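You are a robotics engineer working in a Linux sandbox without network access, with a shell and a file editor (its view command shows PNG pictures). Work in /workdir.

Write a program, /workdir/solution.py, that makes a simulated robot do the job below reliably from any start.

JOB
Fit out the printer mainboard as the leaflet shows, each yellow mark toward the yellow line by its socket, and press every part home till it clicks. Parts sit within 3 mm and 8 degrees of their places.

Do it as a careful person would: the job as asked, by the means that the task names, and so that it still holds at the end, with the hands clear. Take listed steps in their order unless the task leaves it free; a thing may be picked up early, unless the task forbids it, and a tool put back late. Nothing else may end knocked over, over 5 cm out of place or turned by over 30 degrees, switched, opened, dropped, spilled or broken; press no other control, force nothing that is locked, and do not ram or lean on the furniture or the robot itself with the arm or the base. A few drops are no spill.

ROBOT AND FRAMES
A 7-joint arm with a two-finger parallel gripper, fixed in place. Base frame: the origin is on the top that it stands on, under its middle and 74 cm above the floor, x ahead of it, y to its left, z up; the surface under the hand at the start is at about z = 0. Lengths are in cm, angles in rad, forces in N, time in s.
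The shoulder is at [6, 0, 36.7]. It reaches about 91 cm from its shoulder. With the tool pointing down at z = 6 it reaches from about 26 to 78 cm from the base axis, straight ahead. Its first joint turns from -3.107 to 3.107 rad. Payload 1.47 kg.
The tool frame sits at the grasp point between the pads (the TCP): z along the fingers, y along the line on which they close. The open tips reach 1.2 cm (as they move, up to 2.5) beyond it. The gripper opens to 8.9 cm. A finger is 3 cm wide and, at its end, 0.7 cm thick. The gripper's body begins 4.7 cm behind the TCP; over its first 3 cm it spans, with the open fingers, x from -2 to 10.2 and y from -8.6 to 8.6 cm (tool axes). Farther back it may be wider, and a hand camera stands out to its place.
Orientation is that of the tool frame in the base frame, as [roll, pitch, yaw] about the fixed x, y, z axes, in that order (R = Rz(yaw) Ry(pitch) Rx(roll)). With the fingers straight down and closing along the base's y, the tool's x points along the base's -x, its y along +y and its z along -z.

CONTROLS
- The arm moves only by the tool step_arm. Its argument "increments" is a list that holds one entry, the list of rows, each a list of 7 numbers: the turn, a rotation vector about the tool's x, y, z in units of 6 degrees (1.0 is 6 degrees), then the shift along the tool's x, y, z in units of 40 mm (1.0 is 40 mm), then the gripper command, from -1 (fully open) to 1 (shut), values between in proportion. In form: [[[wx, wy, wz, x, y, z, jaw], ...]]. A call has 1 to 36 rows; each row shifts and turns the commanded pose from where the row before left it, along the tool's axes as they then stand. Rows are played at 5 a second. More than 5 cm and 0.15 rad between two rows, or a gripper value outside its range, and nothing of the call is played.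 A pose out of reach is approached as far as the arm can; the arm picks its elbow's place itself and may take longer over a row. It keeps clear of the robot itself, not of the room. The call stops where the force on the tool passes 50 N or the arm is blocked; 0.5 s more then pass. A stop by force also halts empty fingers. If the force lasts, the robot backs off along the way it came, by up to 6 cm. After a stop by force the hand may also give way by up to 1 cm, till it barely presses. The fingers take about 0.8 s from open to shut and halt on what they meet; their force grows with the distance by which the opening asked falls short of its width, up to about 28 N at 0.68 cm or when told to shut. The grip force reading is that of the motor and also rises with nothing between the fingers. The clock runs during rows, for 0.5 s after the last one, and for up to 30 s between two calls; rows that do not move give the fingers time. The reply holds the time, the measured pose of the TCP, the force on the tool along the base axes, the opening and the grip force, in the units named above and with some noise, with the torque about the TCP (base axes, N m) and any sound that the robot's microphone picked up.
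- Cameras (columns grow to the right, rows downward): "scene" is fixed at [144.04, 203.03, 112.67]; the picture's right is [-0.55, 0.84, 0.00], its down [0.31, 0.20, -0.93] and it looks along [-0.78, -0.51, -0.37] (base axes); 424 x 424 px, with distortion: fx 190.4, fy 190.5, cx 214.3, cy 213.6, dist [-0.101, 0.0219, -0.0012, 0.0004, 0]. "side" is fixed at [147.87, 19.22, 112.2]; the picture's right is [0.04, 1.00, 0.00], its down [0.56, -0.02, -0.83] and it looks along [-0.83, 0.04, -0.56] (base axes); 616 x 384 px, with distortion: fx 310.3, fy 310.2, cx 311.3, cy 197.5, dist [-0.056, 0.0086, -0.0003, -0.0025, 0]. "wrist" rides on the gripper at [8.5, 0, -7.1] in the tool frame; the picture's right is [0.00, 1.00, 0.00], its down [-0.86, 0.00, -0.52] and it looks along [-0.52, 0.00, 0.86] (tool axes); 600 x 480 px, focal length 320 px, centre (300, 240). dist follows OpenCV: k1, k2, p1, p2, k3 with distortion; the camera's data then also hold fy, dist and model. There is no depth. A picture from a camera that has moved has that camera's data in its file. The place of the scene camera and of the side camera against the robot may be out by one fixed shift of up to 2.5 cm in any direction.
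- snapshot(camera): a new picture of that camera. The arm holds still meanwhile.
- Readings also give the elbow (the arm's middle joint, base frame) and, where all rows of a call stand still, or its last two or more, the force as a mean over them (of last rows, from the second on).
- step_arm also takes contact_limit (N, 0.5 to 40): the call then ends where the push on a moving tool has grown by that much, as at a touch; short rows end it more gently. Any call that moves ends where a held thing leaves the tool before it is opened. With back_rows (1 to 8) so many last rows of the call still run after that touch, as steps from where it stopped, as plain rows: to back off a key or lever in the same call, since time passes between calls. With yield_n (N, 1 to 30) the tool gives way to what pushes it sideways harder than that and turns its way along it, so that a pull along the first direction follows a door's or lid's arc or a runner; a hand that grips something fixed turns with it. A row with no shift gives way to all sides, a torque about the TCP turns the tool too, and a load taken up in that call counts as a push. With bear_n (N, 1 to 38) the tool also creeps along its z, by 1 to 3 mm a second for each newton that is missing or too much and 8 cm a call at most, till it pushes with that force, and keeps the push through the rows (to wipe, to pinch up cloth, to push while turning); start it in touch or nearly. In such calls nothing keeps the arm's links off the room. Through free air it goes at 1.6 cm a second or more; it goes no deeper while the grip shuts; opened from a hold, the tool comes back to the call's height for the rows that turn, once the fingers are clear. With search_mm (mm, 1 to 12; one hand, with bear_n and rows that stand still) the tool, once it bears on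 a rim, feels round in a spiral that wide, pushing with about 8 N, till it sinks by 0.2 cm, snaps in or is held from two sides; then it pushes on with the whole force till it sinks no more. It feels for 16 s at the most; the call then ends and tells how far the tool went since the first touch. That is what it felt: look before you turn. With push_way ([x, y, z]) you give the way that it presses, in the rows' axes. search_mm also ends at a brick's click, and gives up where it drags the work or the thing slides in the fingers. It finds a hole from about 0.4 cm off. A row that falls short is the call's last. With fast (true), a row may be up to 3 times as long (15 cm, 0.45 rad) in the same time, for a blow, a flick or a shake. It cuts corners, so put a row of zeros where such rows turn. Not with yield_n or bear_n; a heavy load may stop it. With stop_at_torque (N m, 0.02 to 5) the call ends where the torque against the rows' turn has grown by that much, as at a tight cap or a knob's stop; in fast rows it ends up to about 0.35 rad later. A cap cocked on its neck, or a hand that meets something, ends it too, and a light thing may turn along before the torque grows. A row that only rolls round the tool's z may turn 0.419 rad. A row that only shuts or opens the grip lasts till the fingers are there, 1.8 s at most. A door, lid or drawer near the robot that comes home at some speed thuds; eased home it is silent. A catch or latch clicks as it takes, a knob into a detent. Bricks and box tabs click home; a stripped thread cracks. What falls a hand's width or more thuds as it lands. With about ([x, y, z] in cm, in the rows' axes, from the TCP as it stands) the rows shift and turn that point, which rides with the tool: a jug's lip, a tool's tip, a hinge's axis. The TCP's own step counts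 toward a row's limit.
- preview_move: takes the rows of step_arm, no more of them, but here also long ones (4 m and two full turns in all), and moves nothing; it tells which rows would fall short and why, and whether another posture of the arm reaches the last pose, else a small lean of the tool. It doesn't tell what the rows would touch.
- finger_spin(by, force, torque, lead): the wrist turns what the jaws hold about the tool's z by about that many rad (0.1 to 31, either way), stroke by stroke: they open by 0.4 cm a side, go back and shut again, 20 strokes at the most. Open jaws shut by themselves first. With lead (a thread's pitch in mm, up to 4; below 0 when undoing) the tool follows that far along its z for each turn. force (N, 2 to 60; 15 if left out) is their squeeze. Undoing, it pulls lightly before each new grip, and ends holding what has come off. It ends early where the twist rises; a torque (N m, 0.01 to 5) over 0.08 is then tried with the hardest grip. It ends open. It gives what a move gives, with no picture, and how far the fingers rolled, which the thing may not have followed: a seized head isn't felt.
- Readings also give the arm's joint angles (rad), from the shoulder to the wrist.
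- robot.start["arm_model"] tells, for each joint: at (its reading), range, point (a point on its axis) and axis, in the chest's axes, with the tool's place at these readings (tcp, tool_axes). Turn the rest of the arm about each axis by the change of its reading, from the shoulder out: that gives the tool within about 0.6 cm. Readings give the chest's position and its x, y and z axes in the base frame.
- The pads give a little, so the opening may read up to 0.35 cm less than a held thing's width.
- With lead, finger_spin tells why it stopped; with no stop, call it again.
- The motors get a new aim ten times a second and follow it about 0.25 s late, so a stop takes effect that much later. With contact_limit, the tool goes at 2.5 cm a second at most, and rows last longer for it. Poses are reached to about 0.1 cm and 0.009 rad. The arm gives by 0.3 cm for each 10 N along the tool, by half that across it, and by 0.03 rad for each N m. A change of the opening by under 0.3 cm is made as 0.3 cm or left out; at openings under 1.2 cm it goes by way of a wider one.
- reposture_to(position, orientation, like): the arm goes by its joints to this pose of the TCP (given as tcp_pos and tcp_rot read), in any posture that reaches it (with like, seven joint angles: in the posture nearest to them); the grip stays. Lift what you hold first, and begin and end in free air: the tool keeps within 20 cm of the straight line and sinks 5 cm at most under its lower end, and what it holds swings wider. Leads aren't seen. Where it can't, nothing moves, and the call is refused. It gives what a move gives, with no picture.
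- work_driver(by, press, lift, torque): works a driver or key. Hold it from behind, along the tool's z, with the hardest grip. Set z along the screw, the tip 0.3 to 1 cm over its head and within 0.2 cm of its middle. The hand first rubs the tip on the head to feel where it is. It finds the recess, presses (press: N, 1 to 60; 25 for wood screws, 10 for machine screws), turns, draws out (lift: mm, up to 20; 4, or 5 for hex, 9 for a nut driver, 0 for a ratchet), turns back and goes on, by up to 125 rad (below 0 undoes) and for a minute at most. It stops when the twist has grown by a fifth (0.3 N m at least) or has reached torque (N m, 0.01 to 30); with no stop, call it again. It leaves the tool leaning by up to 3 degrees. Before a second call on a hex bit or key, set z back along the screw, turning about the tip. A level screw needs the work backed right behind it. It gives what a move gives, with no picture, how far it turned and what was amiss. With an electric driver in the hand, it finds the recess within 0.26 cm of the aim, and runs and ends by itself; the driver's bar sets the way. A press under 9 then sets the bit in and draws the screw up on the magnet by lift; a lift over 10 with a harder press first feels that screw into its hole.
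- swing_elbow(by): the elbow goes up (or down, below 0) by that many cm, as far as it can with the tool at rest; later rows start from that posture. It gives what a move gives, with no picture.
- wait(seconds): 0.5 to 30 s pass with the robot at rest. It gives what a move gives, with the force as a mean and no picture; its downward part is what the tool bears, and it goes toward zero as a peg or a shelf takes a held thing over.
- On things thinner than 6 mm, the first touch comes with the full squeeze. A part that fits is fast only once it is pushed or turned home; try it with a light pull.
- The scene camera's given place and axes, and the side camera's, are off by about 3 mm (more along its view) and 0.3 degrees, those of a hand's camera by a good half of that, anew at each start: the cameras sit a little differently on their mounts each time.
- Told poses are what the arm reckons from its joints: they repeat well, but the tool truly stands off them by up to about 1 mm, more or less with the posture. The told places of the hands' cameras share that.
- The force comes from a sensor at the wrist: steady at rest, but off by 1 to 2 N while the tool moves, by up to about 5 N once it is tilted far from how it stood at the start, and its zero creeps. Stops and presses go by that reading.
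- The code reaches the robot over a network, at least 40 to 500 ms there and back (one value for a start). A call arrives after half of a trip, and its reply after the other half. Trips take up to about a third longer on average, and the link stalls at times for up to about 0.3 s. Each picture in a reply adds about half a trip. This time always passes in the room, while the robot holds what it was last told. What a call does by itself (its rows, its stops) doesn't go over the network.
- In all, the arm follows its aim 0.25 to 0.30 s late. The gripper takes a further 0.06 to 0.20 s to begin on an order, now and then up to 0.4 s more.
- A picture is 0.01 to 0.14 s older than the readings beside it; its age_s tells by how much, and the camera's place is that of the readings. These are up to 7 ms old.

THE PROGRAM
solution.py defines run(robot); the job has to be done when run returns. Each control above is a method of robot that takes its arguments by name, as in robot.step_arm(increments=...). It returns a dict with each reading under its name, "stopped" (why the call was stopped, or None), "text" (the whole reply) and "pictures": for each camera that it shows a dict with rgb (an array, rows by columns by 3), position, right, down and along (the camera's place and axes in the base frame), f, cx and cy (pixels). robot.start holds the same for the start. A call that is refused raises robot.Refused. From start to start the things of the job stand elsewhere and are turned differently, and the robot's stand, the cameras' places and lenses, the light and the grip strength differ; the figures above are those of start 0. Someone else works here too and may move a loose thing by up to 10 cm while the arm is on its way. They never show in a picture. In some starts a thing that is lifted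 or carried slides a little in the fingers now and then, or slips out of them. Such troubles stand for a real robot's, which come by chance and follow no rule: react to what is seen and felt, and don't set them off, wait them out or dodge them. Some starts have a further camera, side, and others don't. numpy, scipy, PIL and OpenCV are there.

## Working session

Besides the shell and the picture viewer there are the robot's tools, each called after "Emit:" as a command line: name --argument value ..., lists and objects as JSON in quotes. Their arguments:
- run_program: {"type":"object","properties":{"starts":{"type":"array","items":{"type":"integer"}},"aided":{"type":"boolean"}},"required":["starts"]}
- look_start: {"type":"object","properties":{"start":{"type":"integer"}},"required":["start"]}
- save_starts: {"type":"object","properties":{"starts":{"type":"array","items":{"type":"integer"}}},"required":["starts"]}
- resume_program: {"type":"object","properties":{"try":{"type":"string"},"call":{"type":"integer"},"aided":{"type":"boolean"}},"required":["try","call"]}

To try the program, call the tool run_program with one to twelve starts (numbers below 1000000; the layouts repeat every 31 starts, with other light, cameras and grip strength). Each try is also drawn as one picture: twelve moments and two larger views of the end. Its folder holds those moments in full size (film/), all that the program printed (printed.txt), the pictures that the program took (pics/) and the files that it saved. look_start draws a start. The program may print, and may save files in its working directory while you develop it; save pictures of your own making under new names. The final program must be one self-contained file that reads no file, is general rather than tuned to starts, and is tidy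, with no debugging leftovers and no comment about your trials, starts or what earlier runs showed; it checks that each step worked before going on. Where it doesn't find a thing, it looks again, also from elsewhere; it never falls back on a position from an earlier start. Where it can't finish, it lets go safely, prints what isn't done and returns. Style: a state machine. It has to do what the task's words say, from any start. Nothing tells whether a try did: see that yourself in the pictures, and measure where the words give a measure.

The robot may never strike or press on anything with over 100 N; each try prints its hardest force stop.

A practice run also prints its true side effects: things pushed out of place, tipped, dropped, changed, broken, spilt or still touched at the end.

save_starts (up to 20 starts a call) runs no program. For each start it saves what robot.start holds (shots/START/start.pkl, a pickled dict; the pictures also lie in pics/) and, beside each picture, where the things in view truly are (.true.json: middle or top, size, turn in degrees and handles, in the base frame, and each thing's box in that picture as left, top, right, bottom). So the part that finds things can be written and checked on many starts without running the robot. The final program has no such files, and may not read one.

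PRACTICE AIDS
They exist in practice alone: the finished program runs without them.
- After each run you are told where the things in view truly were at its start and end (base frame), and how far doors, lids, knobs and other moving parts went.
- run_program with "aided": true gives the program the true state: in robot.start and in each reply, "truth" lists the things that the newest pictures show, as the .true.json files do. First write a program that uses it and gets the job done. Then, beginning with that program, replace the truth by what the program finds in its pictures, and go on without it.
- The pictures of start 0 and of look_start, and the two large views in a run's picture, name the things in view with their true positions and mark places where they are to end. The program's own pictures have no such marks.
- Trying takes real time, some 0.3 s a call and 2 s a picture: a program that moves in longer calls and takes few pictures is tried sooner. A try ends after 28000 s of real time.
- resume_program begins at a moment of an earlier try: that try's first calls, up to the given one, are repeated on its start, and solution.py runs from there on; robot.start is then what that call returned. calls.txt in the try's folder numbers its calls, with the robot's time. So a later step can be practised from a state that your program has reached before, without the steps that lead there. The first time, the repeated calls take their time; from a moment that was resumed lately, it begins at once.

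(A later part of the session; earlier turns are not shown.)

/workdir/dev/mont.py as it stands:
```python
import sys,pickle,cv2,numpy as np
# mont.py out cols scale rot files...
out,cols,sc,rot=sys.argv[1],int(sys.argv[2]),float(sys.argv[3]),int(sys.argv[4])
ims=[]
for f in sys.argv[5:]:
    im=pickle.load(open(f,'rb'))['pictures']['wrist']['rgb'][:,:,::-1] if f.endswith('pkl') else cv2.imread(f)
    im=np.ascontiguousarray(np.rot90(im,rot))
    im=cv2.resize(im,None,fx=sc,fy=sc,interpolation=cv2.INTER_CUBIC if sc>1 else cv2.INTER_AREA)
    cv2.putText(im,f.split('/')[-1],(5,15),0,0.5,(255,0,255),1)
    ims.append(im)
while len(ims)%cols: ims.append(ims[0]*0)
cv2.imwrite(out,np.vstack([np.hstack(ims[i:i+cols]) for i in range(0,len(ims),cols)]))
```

```bash
cd /workdir; r=runs/006_start7; grep -v '^go' $r/printed.txt | head -32 | cut -c1-130; grep '^go' $r/printed.txt | awk '{print}' | cut -c1-80 | sed -n '1~4p'; ls $r | tr '\n' ' '; python3 - <<'E'
import pickle,glob,os
fs=[pickle.load(open(f,'rb'))['state'] for f in glob.glob('/workdir/runs/006_start7/snap_*pkl')]
for s in sorted(fs,key=lambda s:s['clock'])[::3]: print(s['tcp_pos'],s['joint angles'],s['elbow'])
E
```

```text
zero d [ 0.    0.   -0.07] [ 0.    -0.002 -0.   ] [46.03 -9.07  6.06] [0.0, 0.4, 0.3] 8.89 0.1 108.7 None
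zero d [0. 0. 0.] [0. 0. 0.] [46.03 -9.07  6.06] [-0.2, 0.4, 0.1] 8.89 0.0 109.5 None
zero d [0. 0. 0.] [0. 0. 0.] [46.03 -9.07  6.06] [0.0, 0.3, 0.0] 8.89 0.1 110.5 None
x.04 d [ 0.09 -0.06 -0.  ] [0. 0. 0.] [45.97 -8.98  6.06] [-0.1, 0.1, 0.1] 8.89 0.0 111.3 None
x.04 d [0. 0. 0.] [0. 0. 0.] [45.97 -8.98  6.06] [0.0, 0.2, 0.2] 8.89 0.0 112.2 None
x.04 d [0. 0. 0.] [0. 0. 0.] [45.97 -8.98  6.06] [0.0, 0.1, -0.1] 8.89 0.1 113.2 None
x.04 d [0.14 0.01 0.01] [0. 0. 0.] [45.98 -8.84  6.05] [-0.1, 0.0, 0.1] 8.89 0.0 114.0 None
y.1 d [-0.11  0.06  0.03] [0. 0. 0.] [46.04 -8.95  6.02] [-0.3, 0.2, -0.1] 8.89 0.0 115.0 None
y.1 d [ 0.07  0.07 -0.02] [0. 0. 0.] [46.11 -8.88  6.04] [-0.1, 0.4, 0.0] 8.89 0.0 115.8 None
y.1 d [-0.01  0.17  0.01] [0. 0. 0.] [46.28 -8.89  6.03] [-0.1, 0.5, 0.1] 8.89 0.1 116.7 None
y.1 d [-0.03  0.13  0.01] [0. 0. 0.] [46.41 -8.92  6.02] [0.0, 0.2, 0.1] 8.89 0.1 117.6 None
z.4 d [-0.01  0.01  0.35] [0. 0. 0.] [46.42 -8.93  5.67] [-0.1, 0.3, 0.3] 8.89 0.1 118.5 None
z.4 d [ 0.04 -0.04 -0.31] [0. 0. 0.] [46.38 -8.89  5.98] [-0.1, 0.2, 0.2] 8.89 0.1 119.4 None
z.4 d [ 0.   -0.01  0.36] [0. 0. 0.] [46.37 -8.89  5.62] [-0.2, 0.2, -0.1] 8.89 0.0 120.3 None
z.4 d [-0.01 -0.03 -0.37] [0. 0. 0.] [46.34 -8.9   5.99] [0.0, 0.3, -0.1] 8.89 0.0 121.2 None
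z2 d [ 0.01 -0.02 -2.01] [0. 0. 0.] [46.31 -8.89  8.  ] [0.0, 0.1, 0.0] 8.89 0.1 122.5 None
z2 d [-0.03  0.05  2.  ] [0. 0. 0.] [46.37 -8.92  6.  ] [0.0, 0.2, 0.1] 8.89 0.1 123.8 None
z2 d [ 0.01 -0.06 -2.01] [0. 0. 0.] [46.3  -8.91  8.01] [0.0, 0.3, -0.2] 8.89 0.0 125.1 None
z2 d [0.02 0.08 1.98] [0. 0. 0.] [46.39 -8.89  6.03] [0.0, 0.4, 0.3] 8.89 0.1 126.4 None
r.005 d [-0.01  0.   -0.01] [0. 0. 0.] [46.39 -8.9   6.04] [-0.2, 0.4, 0.1] 8.89 0.0 127.3 None
r.005 d [0. 0. 0.] [ 0.    -0.     0.008] [46.39 -8.9   6.04] [0.2, 0.3, 0.1] 8.89 0.0 128.3 None
r.005 d [-0.   -0.    0.01] [ 0.    -0.     0.009] [46.39 -8.9   6.03] [0.3, 0.2, 0.2] 8.89 0.1 129.2 None
jaw-1 d [-0.    0.   -0.01] [0. 0. 0.] [46.39 -8.9   6.04] [0.4, 0.3, 0.3] 8.89 0.0 130.1 None
pre d [ 0.05 -0.06  3.06] [-0.    -0.     0.002] [46.34 -8.85  2.98] [-0.5, 0.3, 0.0] 8.89 0.1 131.5 None
touch d [-0.04  0.09  1.7 ] [ 0.     0.    -0.002] [46.44 -8.89  1.28] [0.1, 0.1, 0.4] 8.89 0.0 137.0 stopped in row 24: the force
jaw0 d [-0.05  0.03  0.  ] [ 0.002 -0.     0.   ] [45.98 -9.02  5.99] [-0.2, 0.2, -0.2] 4.44 0.1 139.6 None
jaw0.3 d [-0.   -0.01 -0.  ] [0. 0. 0.] [45.97 -9.02  5.99] [-0.2, 0.0, 0.1] 3.12 0.1 141.1 None
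pre d [ 0.01 -0.    3.  ] [0. 0. 0.] [45.98 -9.01  2.99] [-0.1, 0.2, 0.1] 3.12 0.1 142.7 None
touch d [-0.02 -0.04  0.46] [0. 0. 0.] [45.94 -9.03  2.53] [0.0, 0.3, 0.1] 3.12 0.1 144.9 stopped in row 8: the force on the tool 
jaw0.5 d [0.01 0.02 0.01] [0. 0. 0.] [46.03 -9.02  6.  ] [0.2, 0.3, 0.0] 2.24 0.1 147.0 None
jaw0.6 d [ 0.   -0.    0.01] [0. 0. 0.] [46.03 -9.02  5.99] [0.3, 0.2, -0.1] 1.72 0.0 148.2 None
pre d [ 0.1 -0.   3. ] [0. 0. 0.] [46.04 -8.92  2.99] [0.3, 0.4, 0.3] 1.72 0.0 149.6 None
go [ 24.5 -24.   18. ] err [-0.03 -0.04  0.03] [-0.001 -0.002  0.002] F [0.2, -0
go [ 42.5 -21.    8. ] err [ 0.06  0.02 -0.01] [ 0.003  0.005 -0.005] F [0.2, -0
go [ 56.5 -21.    8. ] err [ 0.05 -0.03 -0.06] [-0.001  0.004 -0.001] F [0.0, 0.
go [ 58.49 -18.73  17.96] err [-0.02 -0.07 -0.02] [ 0.001 -0.003 -0.   ] F [0.0,
go [ 53.  -30.5   8. ] err [ 0.05 -0.1  -0.04] [-0.004 -0.002  0.002] F [0.0, 0.
go [ 39.  -30.5   8. ] err [ 0.04 -0.02  0.02] [-0.006 -0.005 -0.   ] F [0.0, 0.
go [ 21.  -32.5   8. ] err [-0.01  0.11  0.02] [-0.004  0.002 -0.   ] F [0.0, 0.
go [ 17.5 -29.    8. ] err [ 0.06  0.01 -0.04] [-0.002  0.003 -0.002] F [0.2, 0.
go [ 35.5 -27.    8. ] err [-0.03 -0.1  -0.02] [-0.002  0.003 -0.006] F [-0.2, 0
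go [ 49.5 -27.    8. ] err [-0.06  0.06 -0.01] [0.002 0.009 0.002] F [0.0, 0.6, 
go [ 46. -19.  18.] err [ 0.06 -0.02  0.06] [0. 0. 0.] F [0.1, 0.0, -0.2] open 8
go [ 64.  -25.5   8. ] err [ 0.04 -0.01 -0.1 ] [-0.001  0.003 -0.002] F [0.1, 0.
go [ 46.  -23.5   8. ] err [-0.08 -0.05 -0.03] [-0.002 -0.002  0.005] F [0.4, 0.
go [ 29.  -25.5   8. ] err [-0.04  0.13 -0.03] [-0.004  0.002  0.003] F [0.0, 0.
go [46. -9.  6.] err [ 0.03 -0.07 -0.01] [-0.004  0.002 -0.001] F [0.1, 0.2, 0.1
go [46. -9.  6.] err [0.03 0.   0.  ] [-0.002  0.    -0.   ] F [0.1, 0.5, 0.3] o
calls.txt film film.png pics printed.txt snap_0_-18_5.pkl snap_0_-7_-3.pkl snap_0_-7_3.pkl snap_0_0_-3.pkl snap_0_0_3.pkl snap_0_17_5.pkl snap_0_18_-5.pkl snap_0_25_5.pkl snap_0_7_-3.pkl snap_0_7_3.pkl snap_180_-18_5.pkl snap_180_-25_-4.pkl snap_180_-25_5.pkl snap_180_-7_-3.pkl snap_180_-7_3.pkl snap_180_0_-3.pkl snap_180_0_3.pkl snap_180_17_5.pkl snap_180_18_-5.pkl snap_180_25_5.pkl snap_180_7_-3.pkl snap_180_7_3.pkl snap_270_-18_5.pkl snap_270_-25_-4.pkl snap_270_-7_-3.pkl snap_270_-7_3.pkl snap_270_0_-3.pkl snap_270_0_3.pkl snap_270_17.2_-11.8.pkl snap_270_17_5.pkl snap_270_18_-5.pkl snap_270_25_5.pkl snap_270_7_-3.pkl snap_270_7_3.pkl snap_90_-18_5.pkl snap_90_-25_-4.pkl snap_90_-25_5.pkl snap_90_-7_-3.pkl snap_90_-7_3.pkl snap_90_0_-3.pkl snap_90_0_3.pkl snap_90_17_5.pkl snap_90_18_-5.pkl snap_90_25_5.pkl snap_90_7_-3.pkl snap_90_7_3.pkl snap_jaw-1.pkl snap_jaw0.3.pkl snap_jaw0.5.pkl snap_jaw0.6.pkl snap_jaw0.7.pkl snap_jaw0.8.pkl snap_jaw0.9.pkl snap_jaw0.pkl snap_jaw1.pkl solution.py [24.49, -29.01, 8.01] [-0.962, 0.215, -0.035, 2.693, 0.037, 0.236, 2.114] [12.39, -9.39, 64.17]
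[42.56, -20.98, 7.99] [-0.541, 0.37, 0.017, 2.417, -0.028, 0.358, 2.639] [19.29, -7.89, 62.09]
[49.5, -20.95, 8.04] [-0.496, 0.496, 0.044, 2.185, -0.051, 0.459, 2.73] [22.42, -8.59, 60.0]
[67.53, -29.0, 8.02] [-0.456, 1.059, 0.024, 1.134, -0.024, 0.948, 2.714] [31.3, -12.3, 46.5]
[53.05, -30.6, 7.96] [-1.19, 0.84, 0.684, 1.81, -0.744, 0.766, -1.677] [18.19, -21.5, 53.19]
[45.96, -30.56, 7.99] [-1.346, 0.707, 0.698, 2.051, -0.752, 0.665, -1.71] [14.2, -20.8, 56.4]
[28.05, -22.56, 7.97] [-1.756, 0.269, 0.792, 2.742, -0.763, 0.284, -1.812] [7.62, -11.8, 64.0]
[28.74, -15.76, 7.95] [-1.705, 0.18, 0.902, 2.873, -0.749, 0.213, -1.646] [9.01, -8.9, 64.99]
[24.53, -18.97, 8.05] [-1.888, 0.12, 0.915, 2.93, -0.621, 0.164, -0.365] [7.89, -7.7, 65.39]
[42.5, -26.94, 7.98] [-1.398, 0.597, 0.716, 2.243, -0.764, 0.571, -0.086] [12.8, -18.81, 58.69]
[49.44, -26.94, 7.99] [-1.239, 0.717, 0.689, 2.032, -0.745, 0.653, -0.051] [16.39, -20.0, 56.12]
[67.49, -20.02, 7.99] [-0.759, 1.058, 0.646, 1.354, -0.698, 0.958, 0.045] [28.21, -16.7, 47.4]
[64.04, -25.51, 7.9] [-0.754, 0.953, 0.456, 1.447, -0.499, 0.857, 1.433] [26.98, -16.5, 49.81]
[46.05, -17.46, 8.13] [-0.972, 0.463, 0.506, 2.339, -0.529, 0.447, 1.541] [17.8, -12.8, 60.89]
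[38.98, -17.46, 7.97] [-1.077, 0.326, 0.503, 2.569, -0.518, 0.326, 1.468] [14.7, -10.89, 62.99]
[21.02, -25.63, 7.99] [-1.639, 0.148, 0.499, 2.84, -0.368, 0.187, 0.789] [7.91, -8.99, 65.0]
[45.97, -9.02, 5.99] [-1.283, 0.747, 0.949, 2.353, -1.162, 0.644, -0.969] [16.4, -19.99, 56.09]
[45.99, -8.97, 5.99] [-1.269, 0.733, 0.934, 2.356, -1.148, 0.628, -0.974] [16.61, -19.7, 56.4]
[45.99, -8.98, 5.99] [-1.269, 0.733, 0.934, 2.356, -1.148, 0.628, -0.974] [16.61, -19.7, 56.4]
```

```bash
cd /workdir; cat > dev/crops.py <<'E'
import sys,pickle,cv2,numpy as np,glob
def load(run,c=(46,-24),yaw=np.pi,pat='snap_[0-9]*_*.pkl'):
    Rb=np.array([[np.cos(yaw),-np.sin(yaw),0],[np.sin(yaw),np.cos(yaw),0],[0,0,1]])
    V=[]
    for f in sorted(glob.glob(f'{run}/{pat}')):
        d=pickle.load(open(f,'rb')); p=d['pictures']['wrist']
        R=Rb.T@np.array([p['right'],p['down'],p['along']]).T
        V.append(dict(name=f.split('snap_')[1][:-4],rgb=p['rgb'],R=R,t=Rb.T@(p['position']-[*c,0]),f=p['f'],state=d.get('state'),pic=p))
    return V
def look(v,P,half,n):
    z=np.array(P)-v['t']; d=np.linalg.norm(z); z/=d
    x=v['R'][:,0]*-1; x=x-z*(x@z); x/=np.linalg.norm(x); y=np.cross(z,x)
    F=n/2/(half/d)
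    K=np.array([[v['f'],0,299.5],[0,v['f'],239.5],[0,0,1]]); K2=np.array([[F,0,n/2],[0,F,n/2],[0,0,1]])
    H=K@v['R'].T@np.array([x,y,z]).T@np.linalg.inv(K2)
    return cv2.warpPerspective(v['rgb'][:,:,::-1],H,(n,n),flags=cv2.INTER_CUBIC|cv2.WARP_INVERSE_MAP)
def best(V,P,h):
    b=None
    for v in V:
        if not v['name'].startswith(f'{h}_'): continue
        q=v['R'].T@(np.array(P)-v['t']); u=q[:2]/q[2]*v['f']
        if q[2]<0 or abs(u[0])>270 or u[1]<-215 or u[1]>(50 if abs(u[0])>100 else 200): continue
        if b is None or np.linalg.norm(q)<b[0]: b=(np.linalg.norm(q),v)
    return b and b[1]
if __name__=='__main__':
    V=load('runs/006_start7')
    sets=[[((16,8.5,2.7),2),((-21.8,8.5,2.7),2),((-21.8,-5.5,2.7),2),((-27.6,1.5,2.7),2)],[((-16,5.45,2.5),3.2),((16,1.5,2.5),2.2),((19,-5.5,2.5),3.5),((17.2,-11.8,.8),1.6)],[((7.7,-4.2,3.2),1.6),((-9.3,0.3,3),1.8),((-5.5,0.3,3),1.8),((1,-4,3),3)]]
    for k,S in enumerate(sets):
        rows=[]
        for P,half in S:
            r=[]
            for h in (0,90,180,270):
                v=best(V,P,h); r.append(look(v,P,half,360) if v else np.zeros((360,360,3),np.uint8))
            rows.append(np.hstack(r))
        cv2.imwrite(f'/tmp/m{k}.png',(255*(np.vstack(rows)/255)**0.75).astype(np.uint8))
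E
python3 dev/crops.py; r=runs/006_start7; python3 dev/mont.py /tmp/m.png 3 1 2 $r/snap_jaw{0,0.6,1}.pkl $r/snap_270_{-7_-3,0_-3,7_-3}.pkl
```

```text
(no output)
```

View /tmp/m0.png

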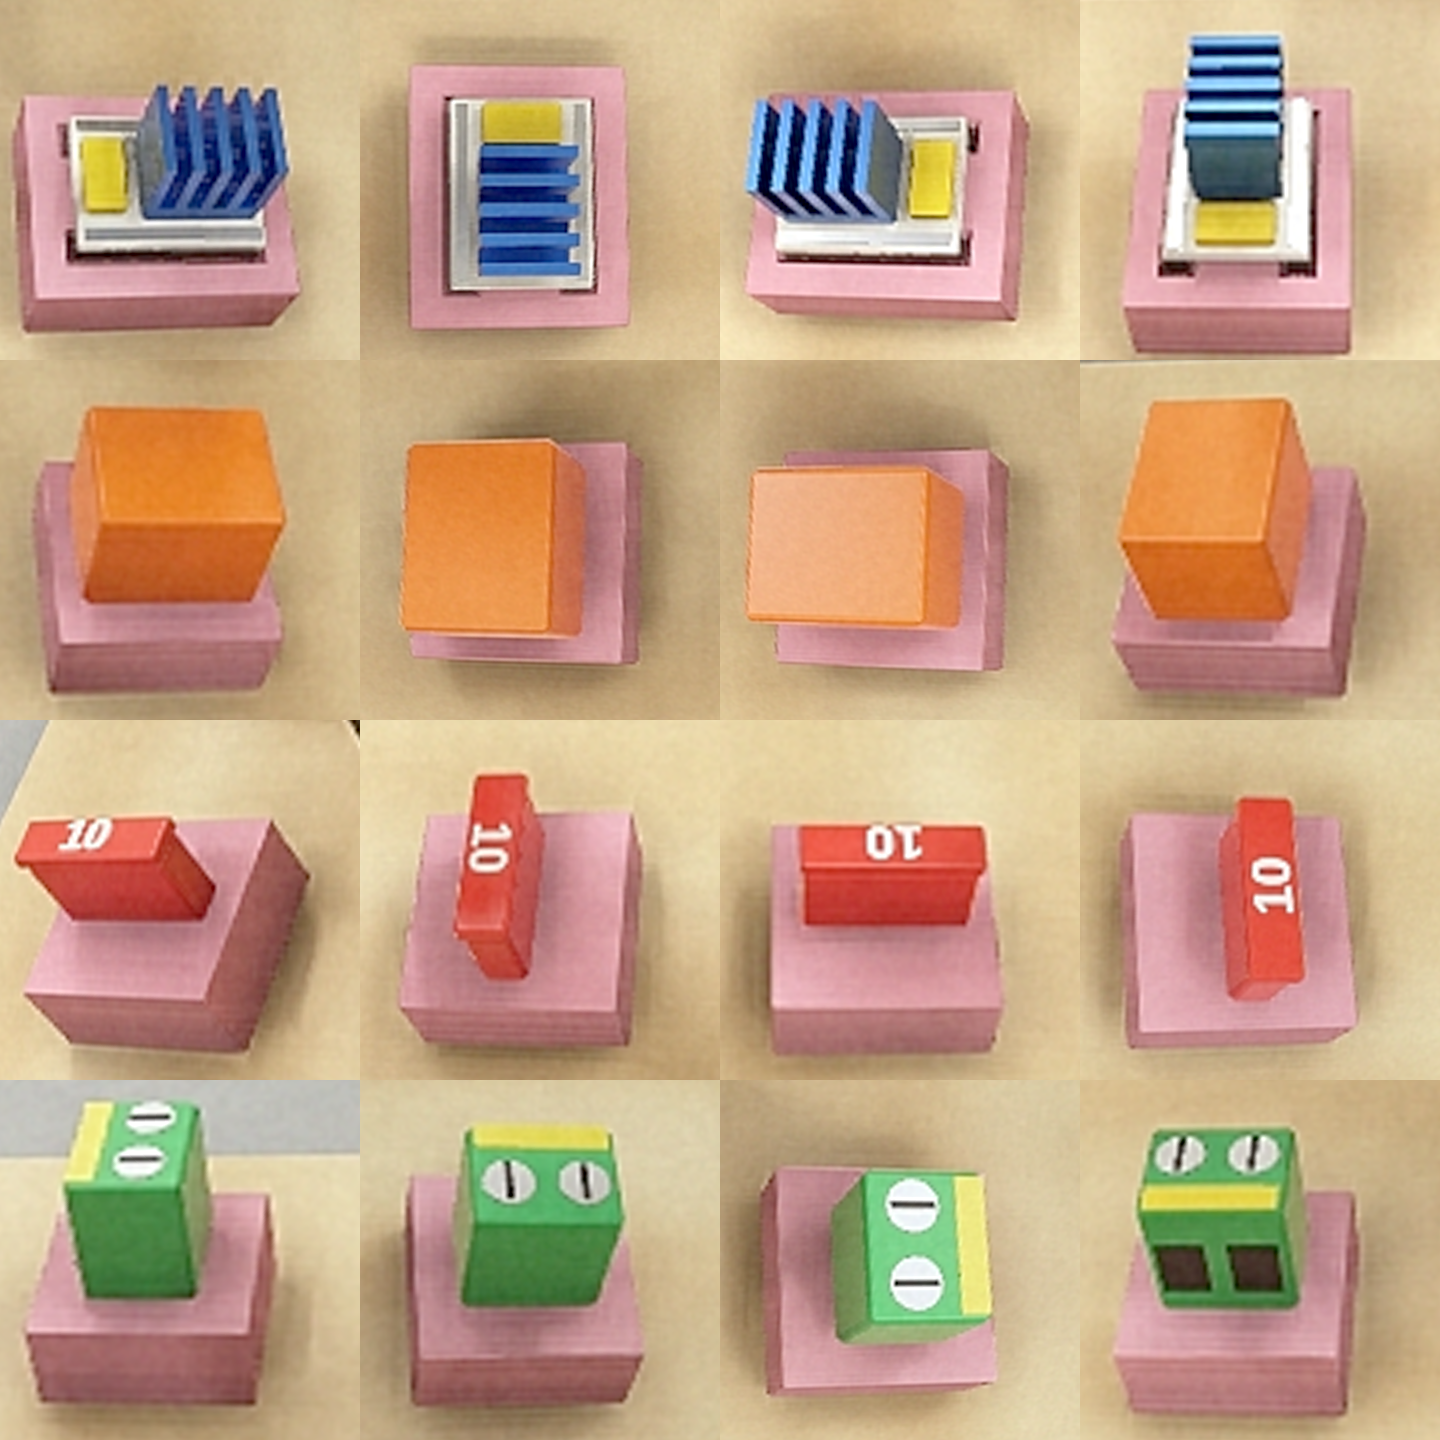

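View /tmp/m1.png

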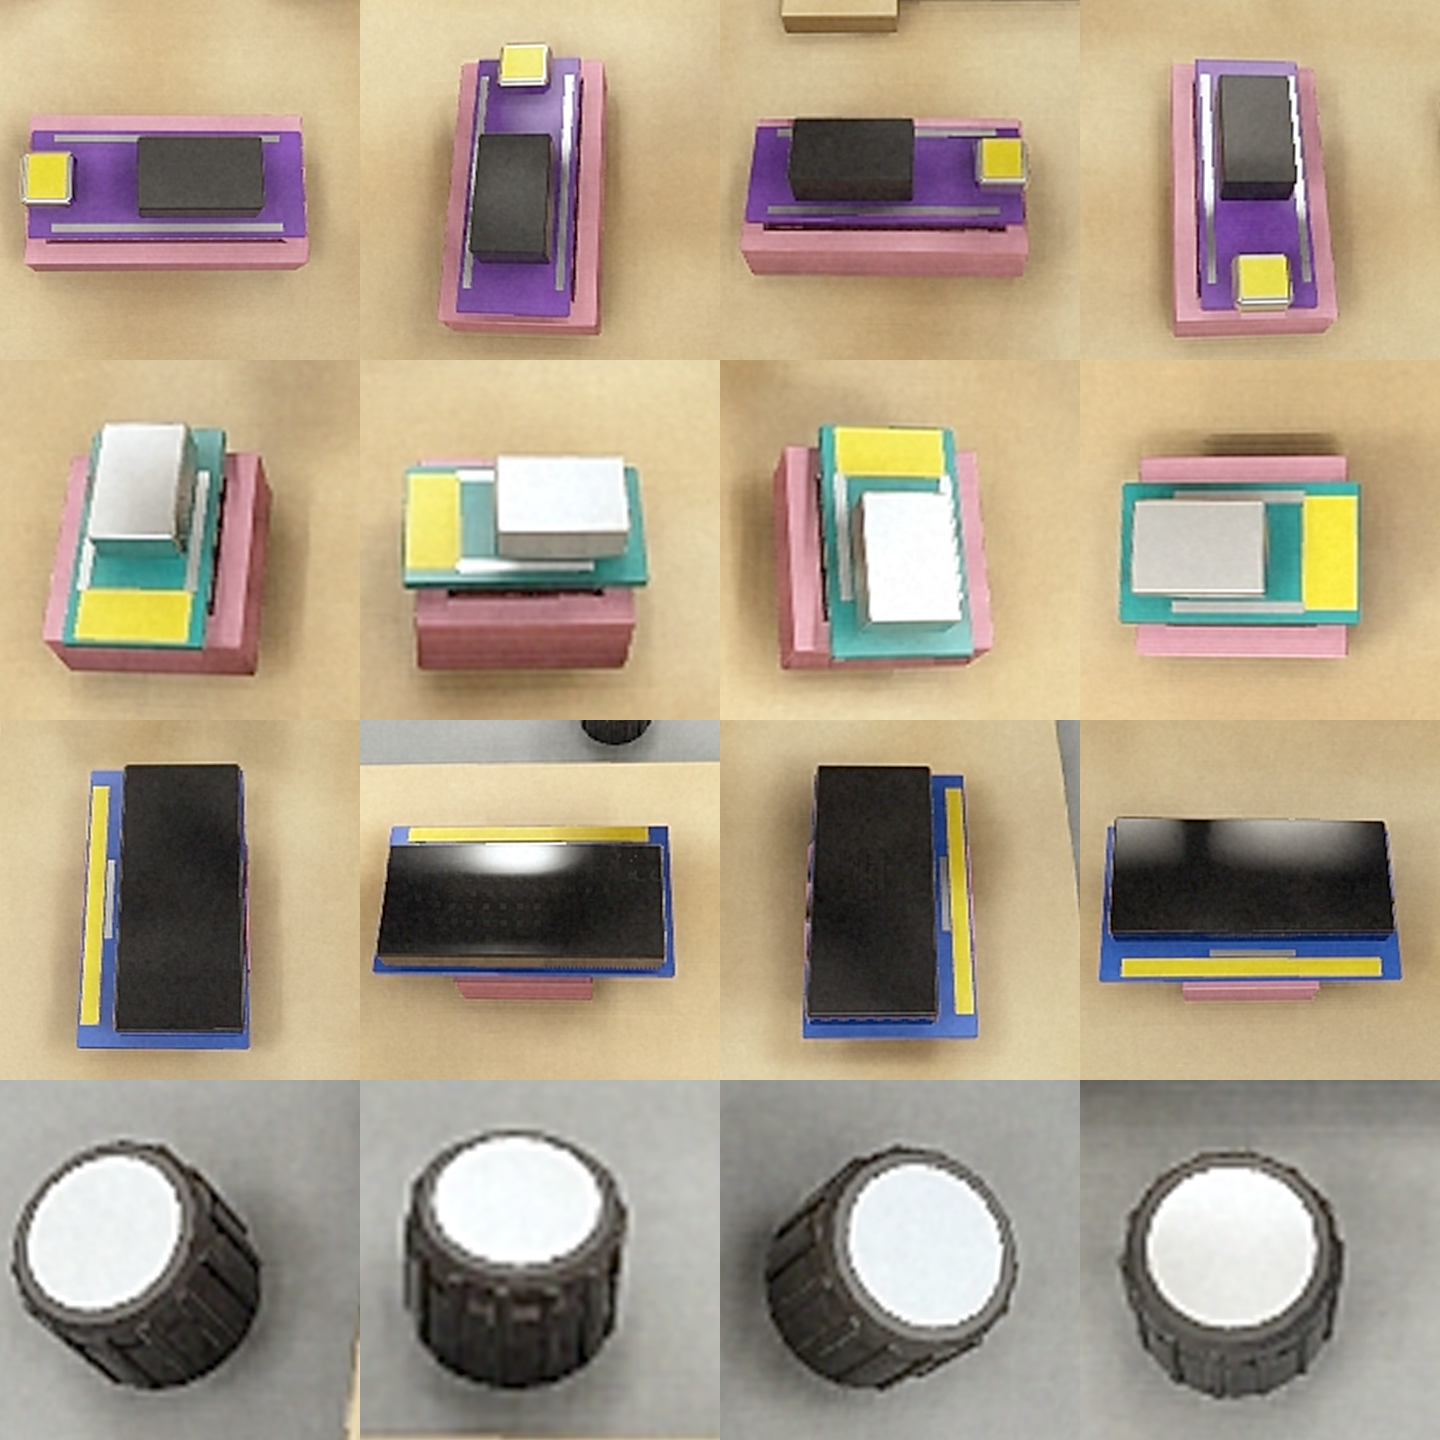

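View /tmp/m2.png

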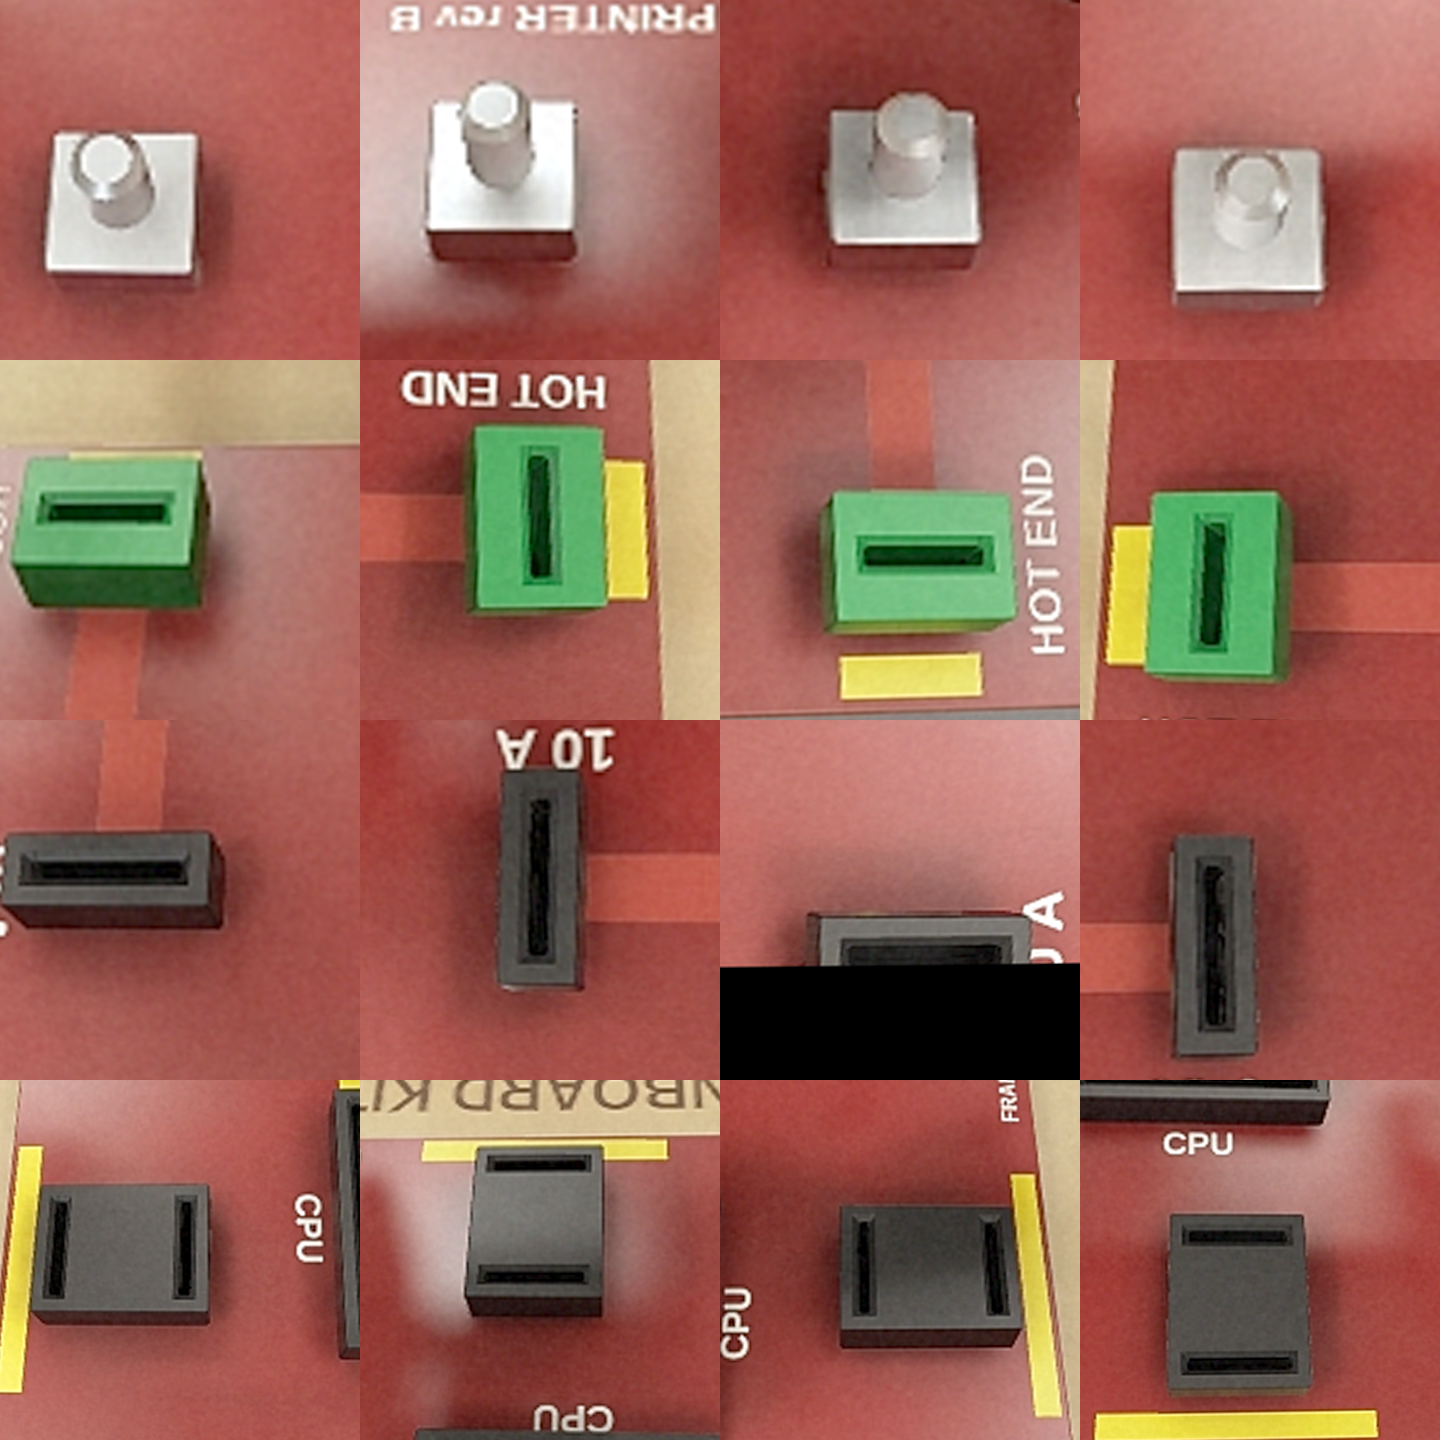

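View /tmp/m.png

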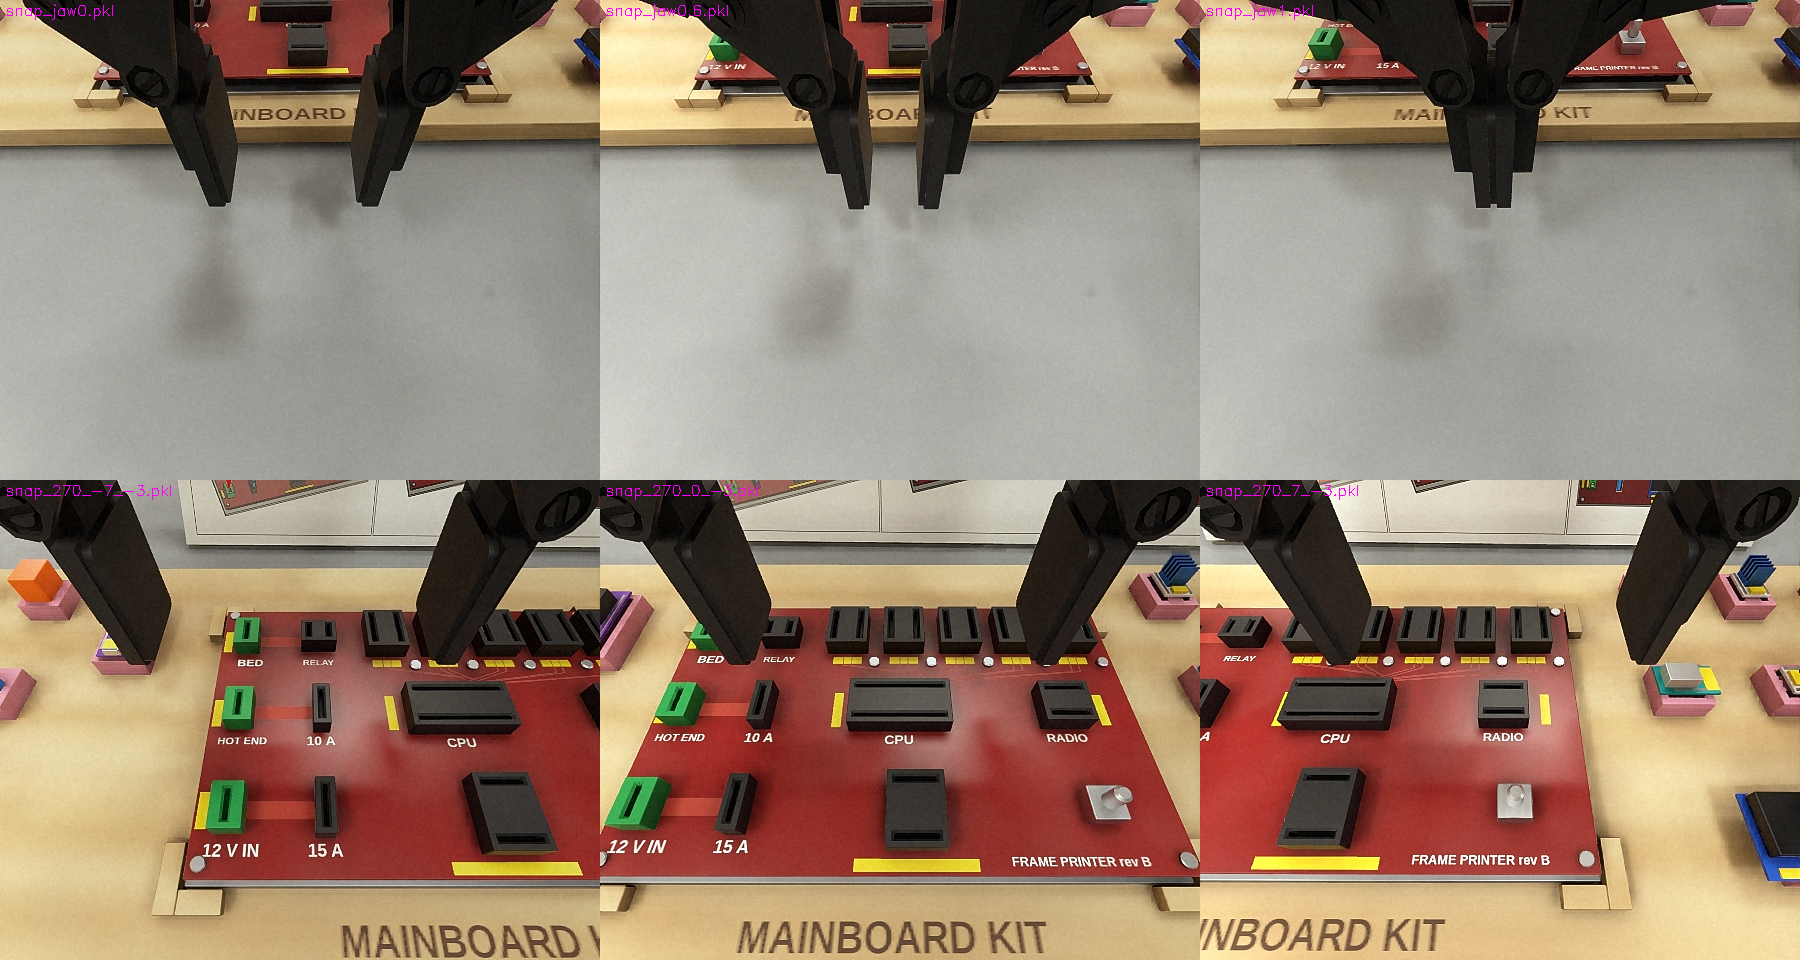

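```bash
cd /workdir; cat > dev/ortho.py <<'E'
import sys; sys.path.insert(0,'dev')
from crops import *
def ortho(v,x0,x1,y0,y1,z,s):
    K=np.array([[v['f'],0,299.5],[0,v['f'],239.5],[0,0,1]])
    A=np.array([[1/s,0,x0-v['t'][0]],[0,-1/s,y1-v['t'][1]],[0,0,z-v['t'][2]]])
    im=np.dstack([v['rgb'][:,:,::-1].astype(np.float32),np.ones((480,600),np.float32)])
    im[285:,:190,3]=0; im[285:,410:,3]=0
    return cv2.warpPerspective(im,K@v['R'].T@A,(int((x1-x0)*s),int((y1-y0)*s)),flags=cv2.INTER_LINEAR|cv2.WARP_INVERSE_MAP)
def med(V,x0,x1,y0,y1,z,s,grid=1):
    O=np.array([ortho(v,x0,x1,y0,y1,z,s) for v in V]); w=(O[...,3:]>0.99)
    m=((O[...,:3]*w).sum(0)/np.maximum(w.sum(0),1)); m=np.ascontiguousarray((255*(m/255)**.7).astype(np.uint8))
    for x in np.arange(np.ceil(x0),x1,grid):
        cv2.putText(m,f'{x:g}',(int((x-x0)*s)-5,12),0,.4,(255,0,0))
        for y in np.arange(np.ceil(y0),y1,grid): cv2.drawMarker(m,(int(round((x-x0)*s)),int(round((y1-y)*s))),(255,255,0),0,5)
    for y in np.arange(np.ceil(y0),y1,grid): cv2.putText(m,f'{y:g}',(0,int((y1-y)*s)+4),0,.4,(255,0,0))
    return m
if __name__=='__main__':
    V=[v for v in load('runs/006_start7') if abs(float(v['name'].split('_')[1]))<10]
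    for n,b in dict(text=(4,9,-7,-5.8),cpu=(-1,1,-2,-1),green=(-10,-8.8,-.6,1.2),cpus=(-2,2,-.5,1.3),fuse=(-6.2,-5.2,-.5,1.3),enc=(7.2,8.4,-4.8,-3.6),kit=(-5,5,-9.3,-7.8)).items():
        r=[]
        for z in np.arange(1,4.4,.05):
            O=np.array([ortho(v,*b,z,20) for v in V]); O=O[O[...,3].min((1,2))>.99][...,1].reshape(-1,O.shape[1]*O.shape[2])
            O=O-O.mean(1,keepdims=True); O/=O.std(1,keepdims=True); r.append((O.mean(0).std(),z))
        print(n,max(r))
    cv2.imwrite('/tmp/m.png',np.vstack([med(V,-12.5,12.5,-8,8,2.35,60),med(V,-12.5,12.5,-6.5,6.8,3.2,60)]))
E
python3 dev/ortho.py
```

```text
text (np.float32(0.57659596), np.float64(2.9000000000000017))
cpu (np.float32(0.49198633), np.float64(2.8500000000000014))
green (np.float32(0.5379334), np.float64(4.000000000000003))
cpus (np.float32(0.6254237), np.float64(3.7000000000000024))
fuse (np.float32(0.54760695), np.float64(3.7500000000000027))
enc (np.float32(0.5518561), np.float64(2.950000000000002))
kit (np.float32(1.0), np.float64(4.350000000000003))
```

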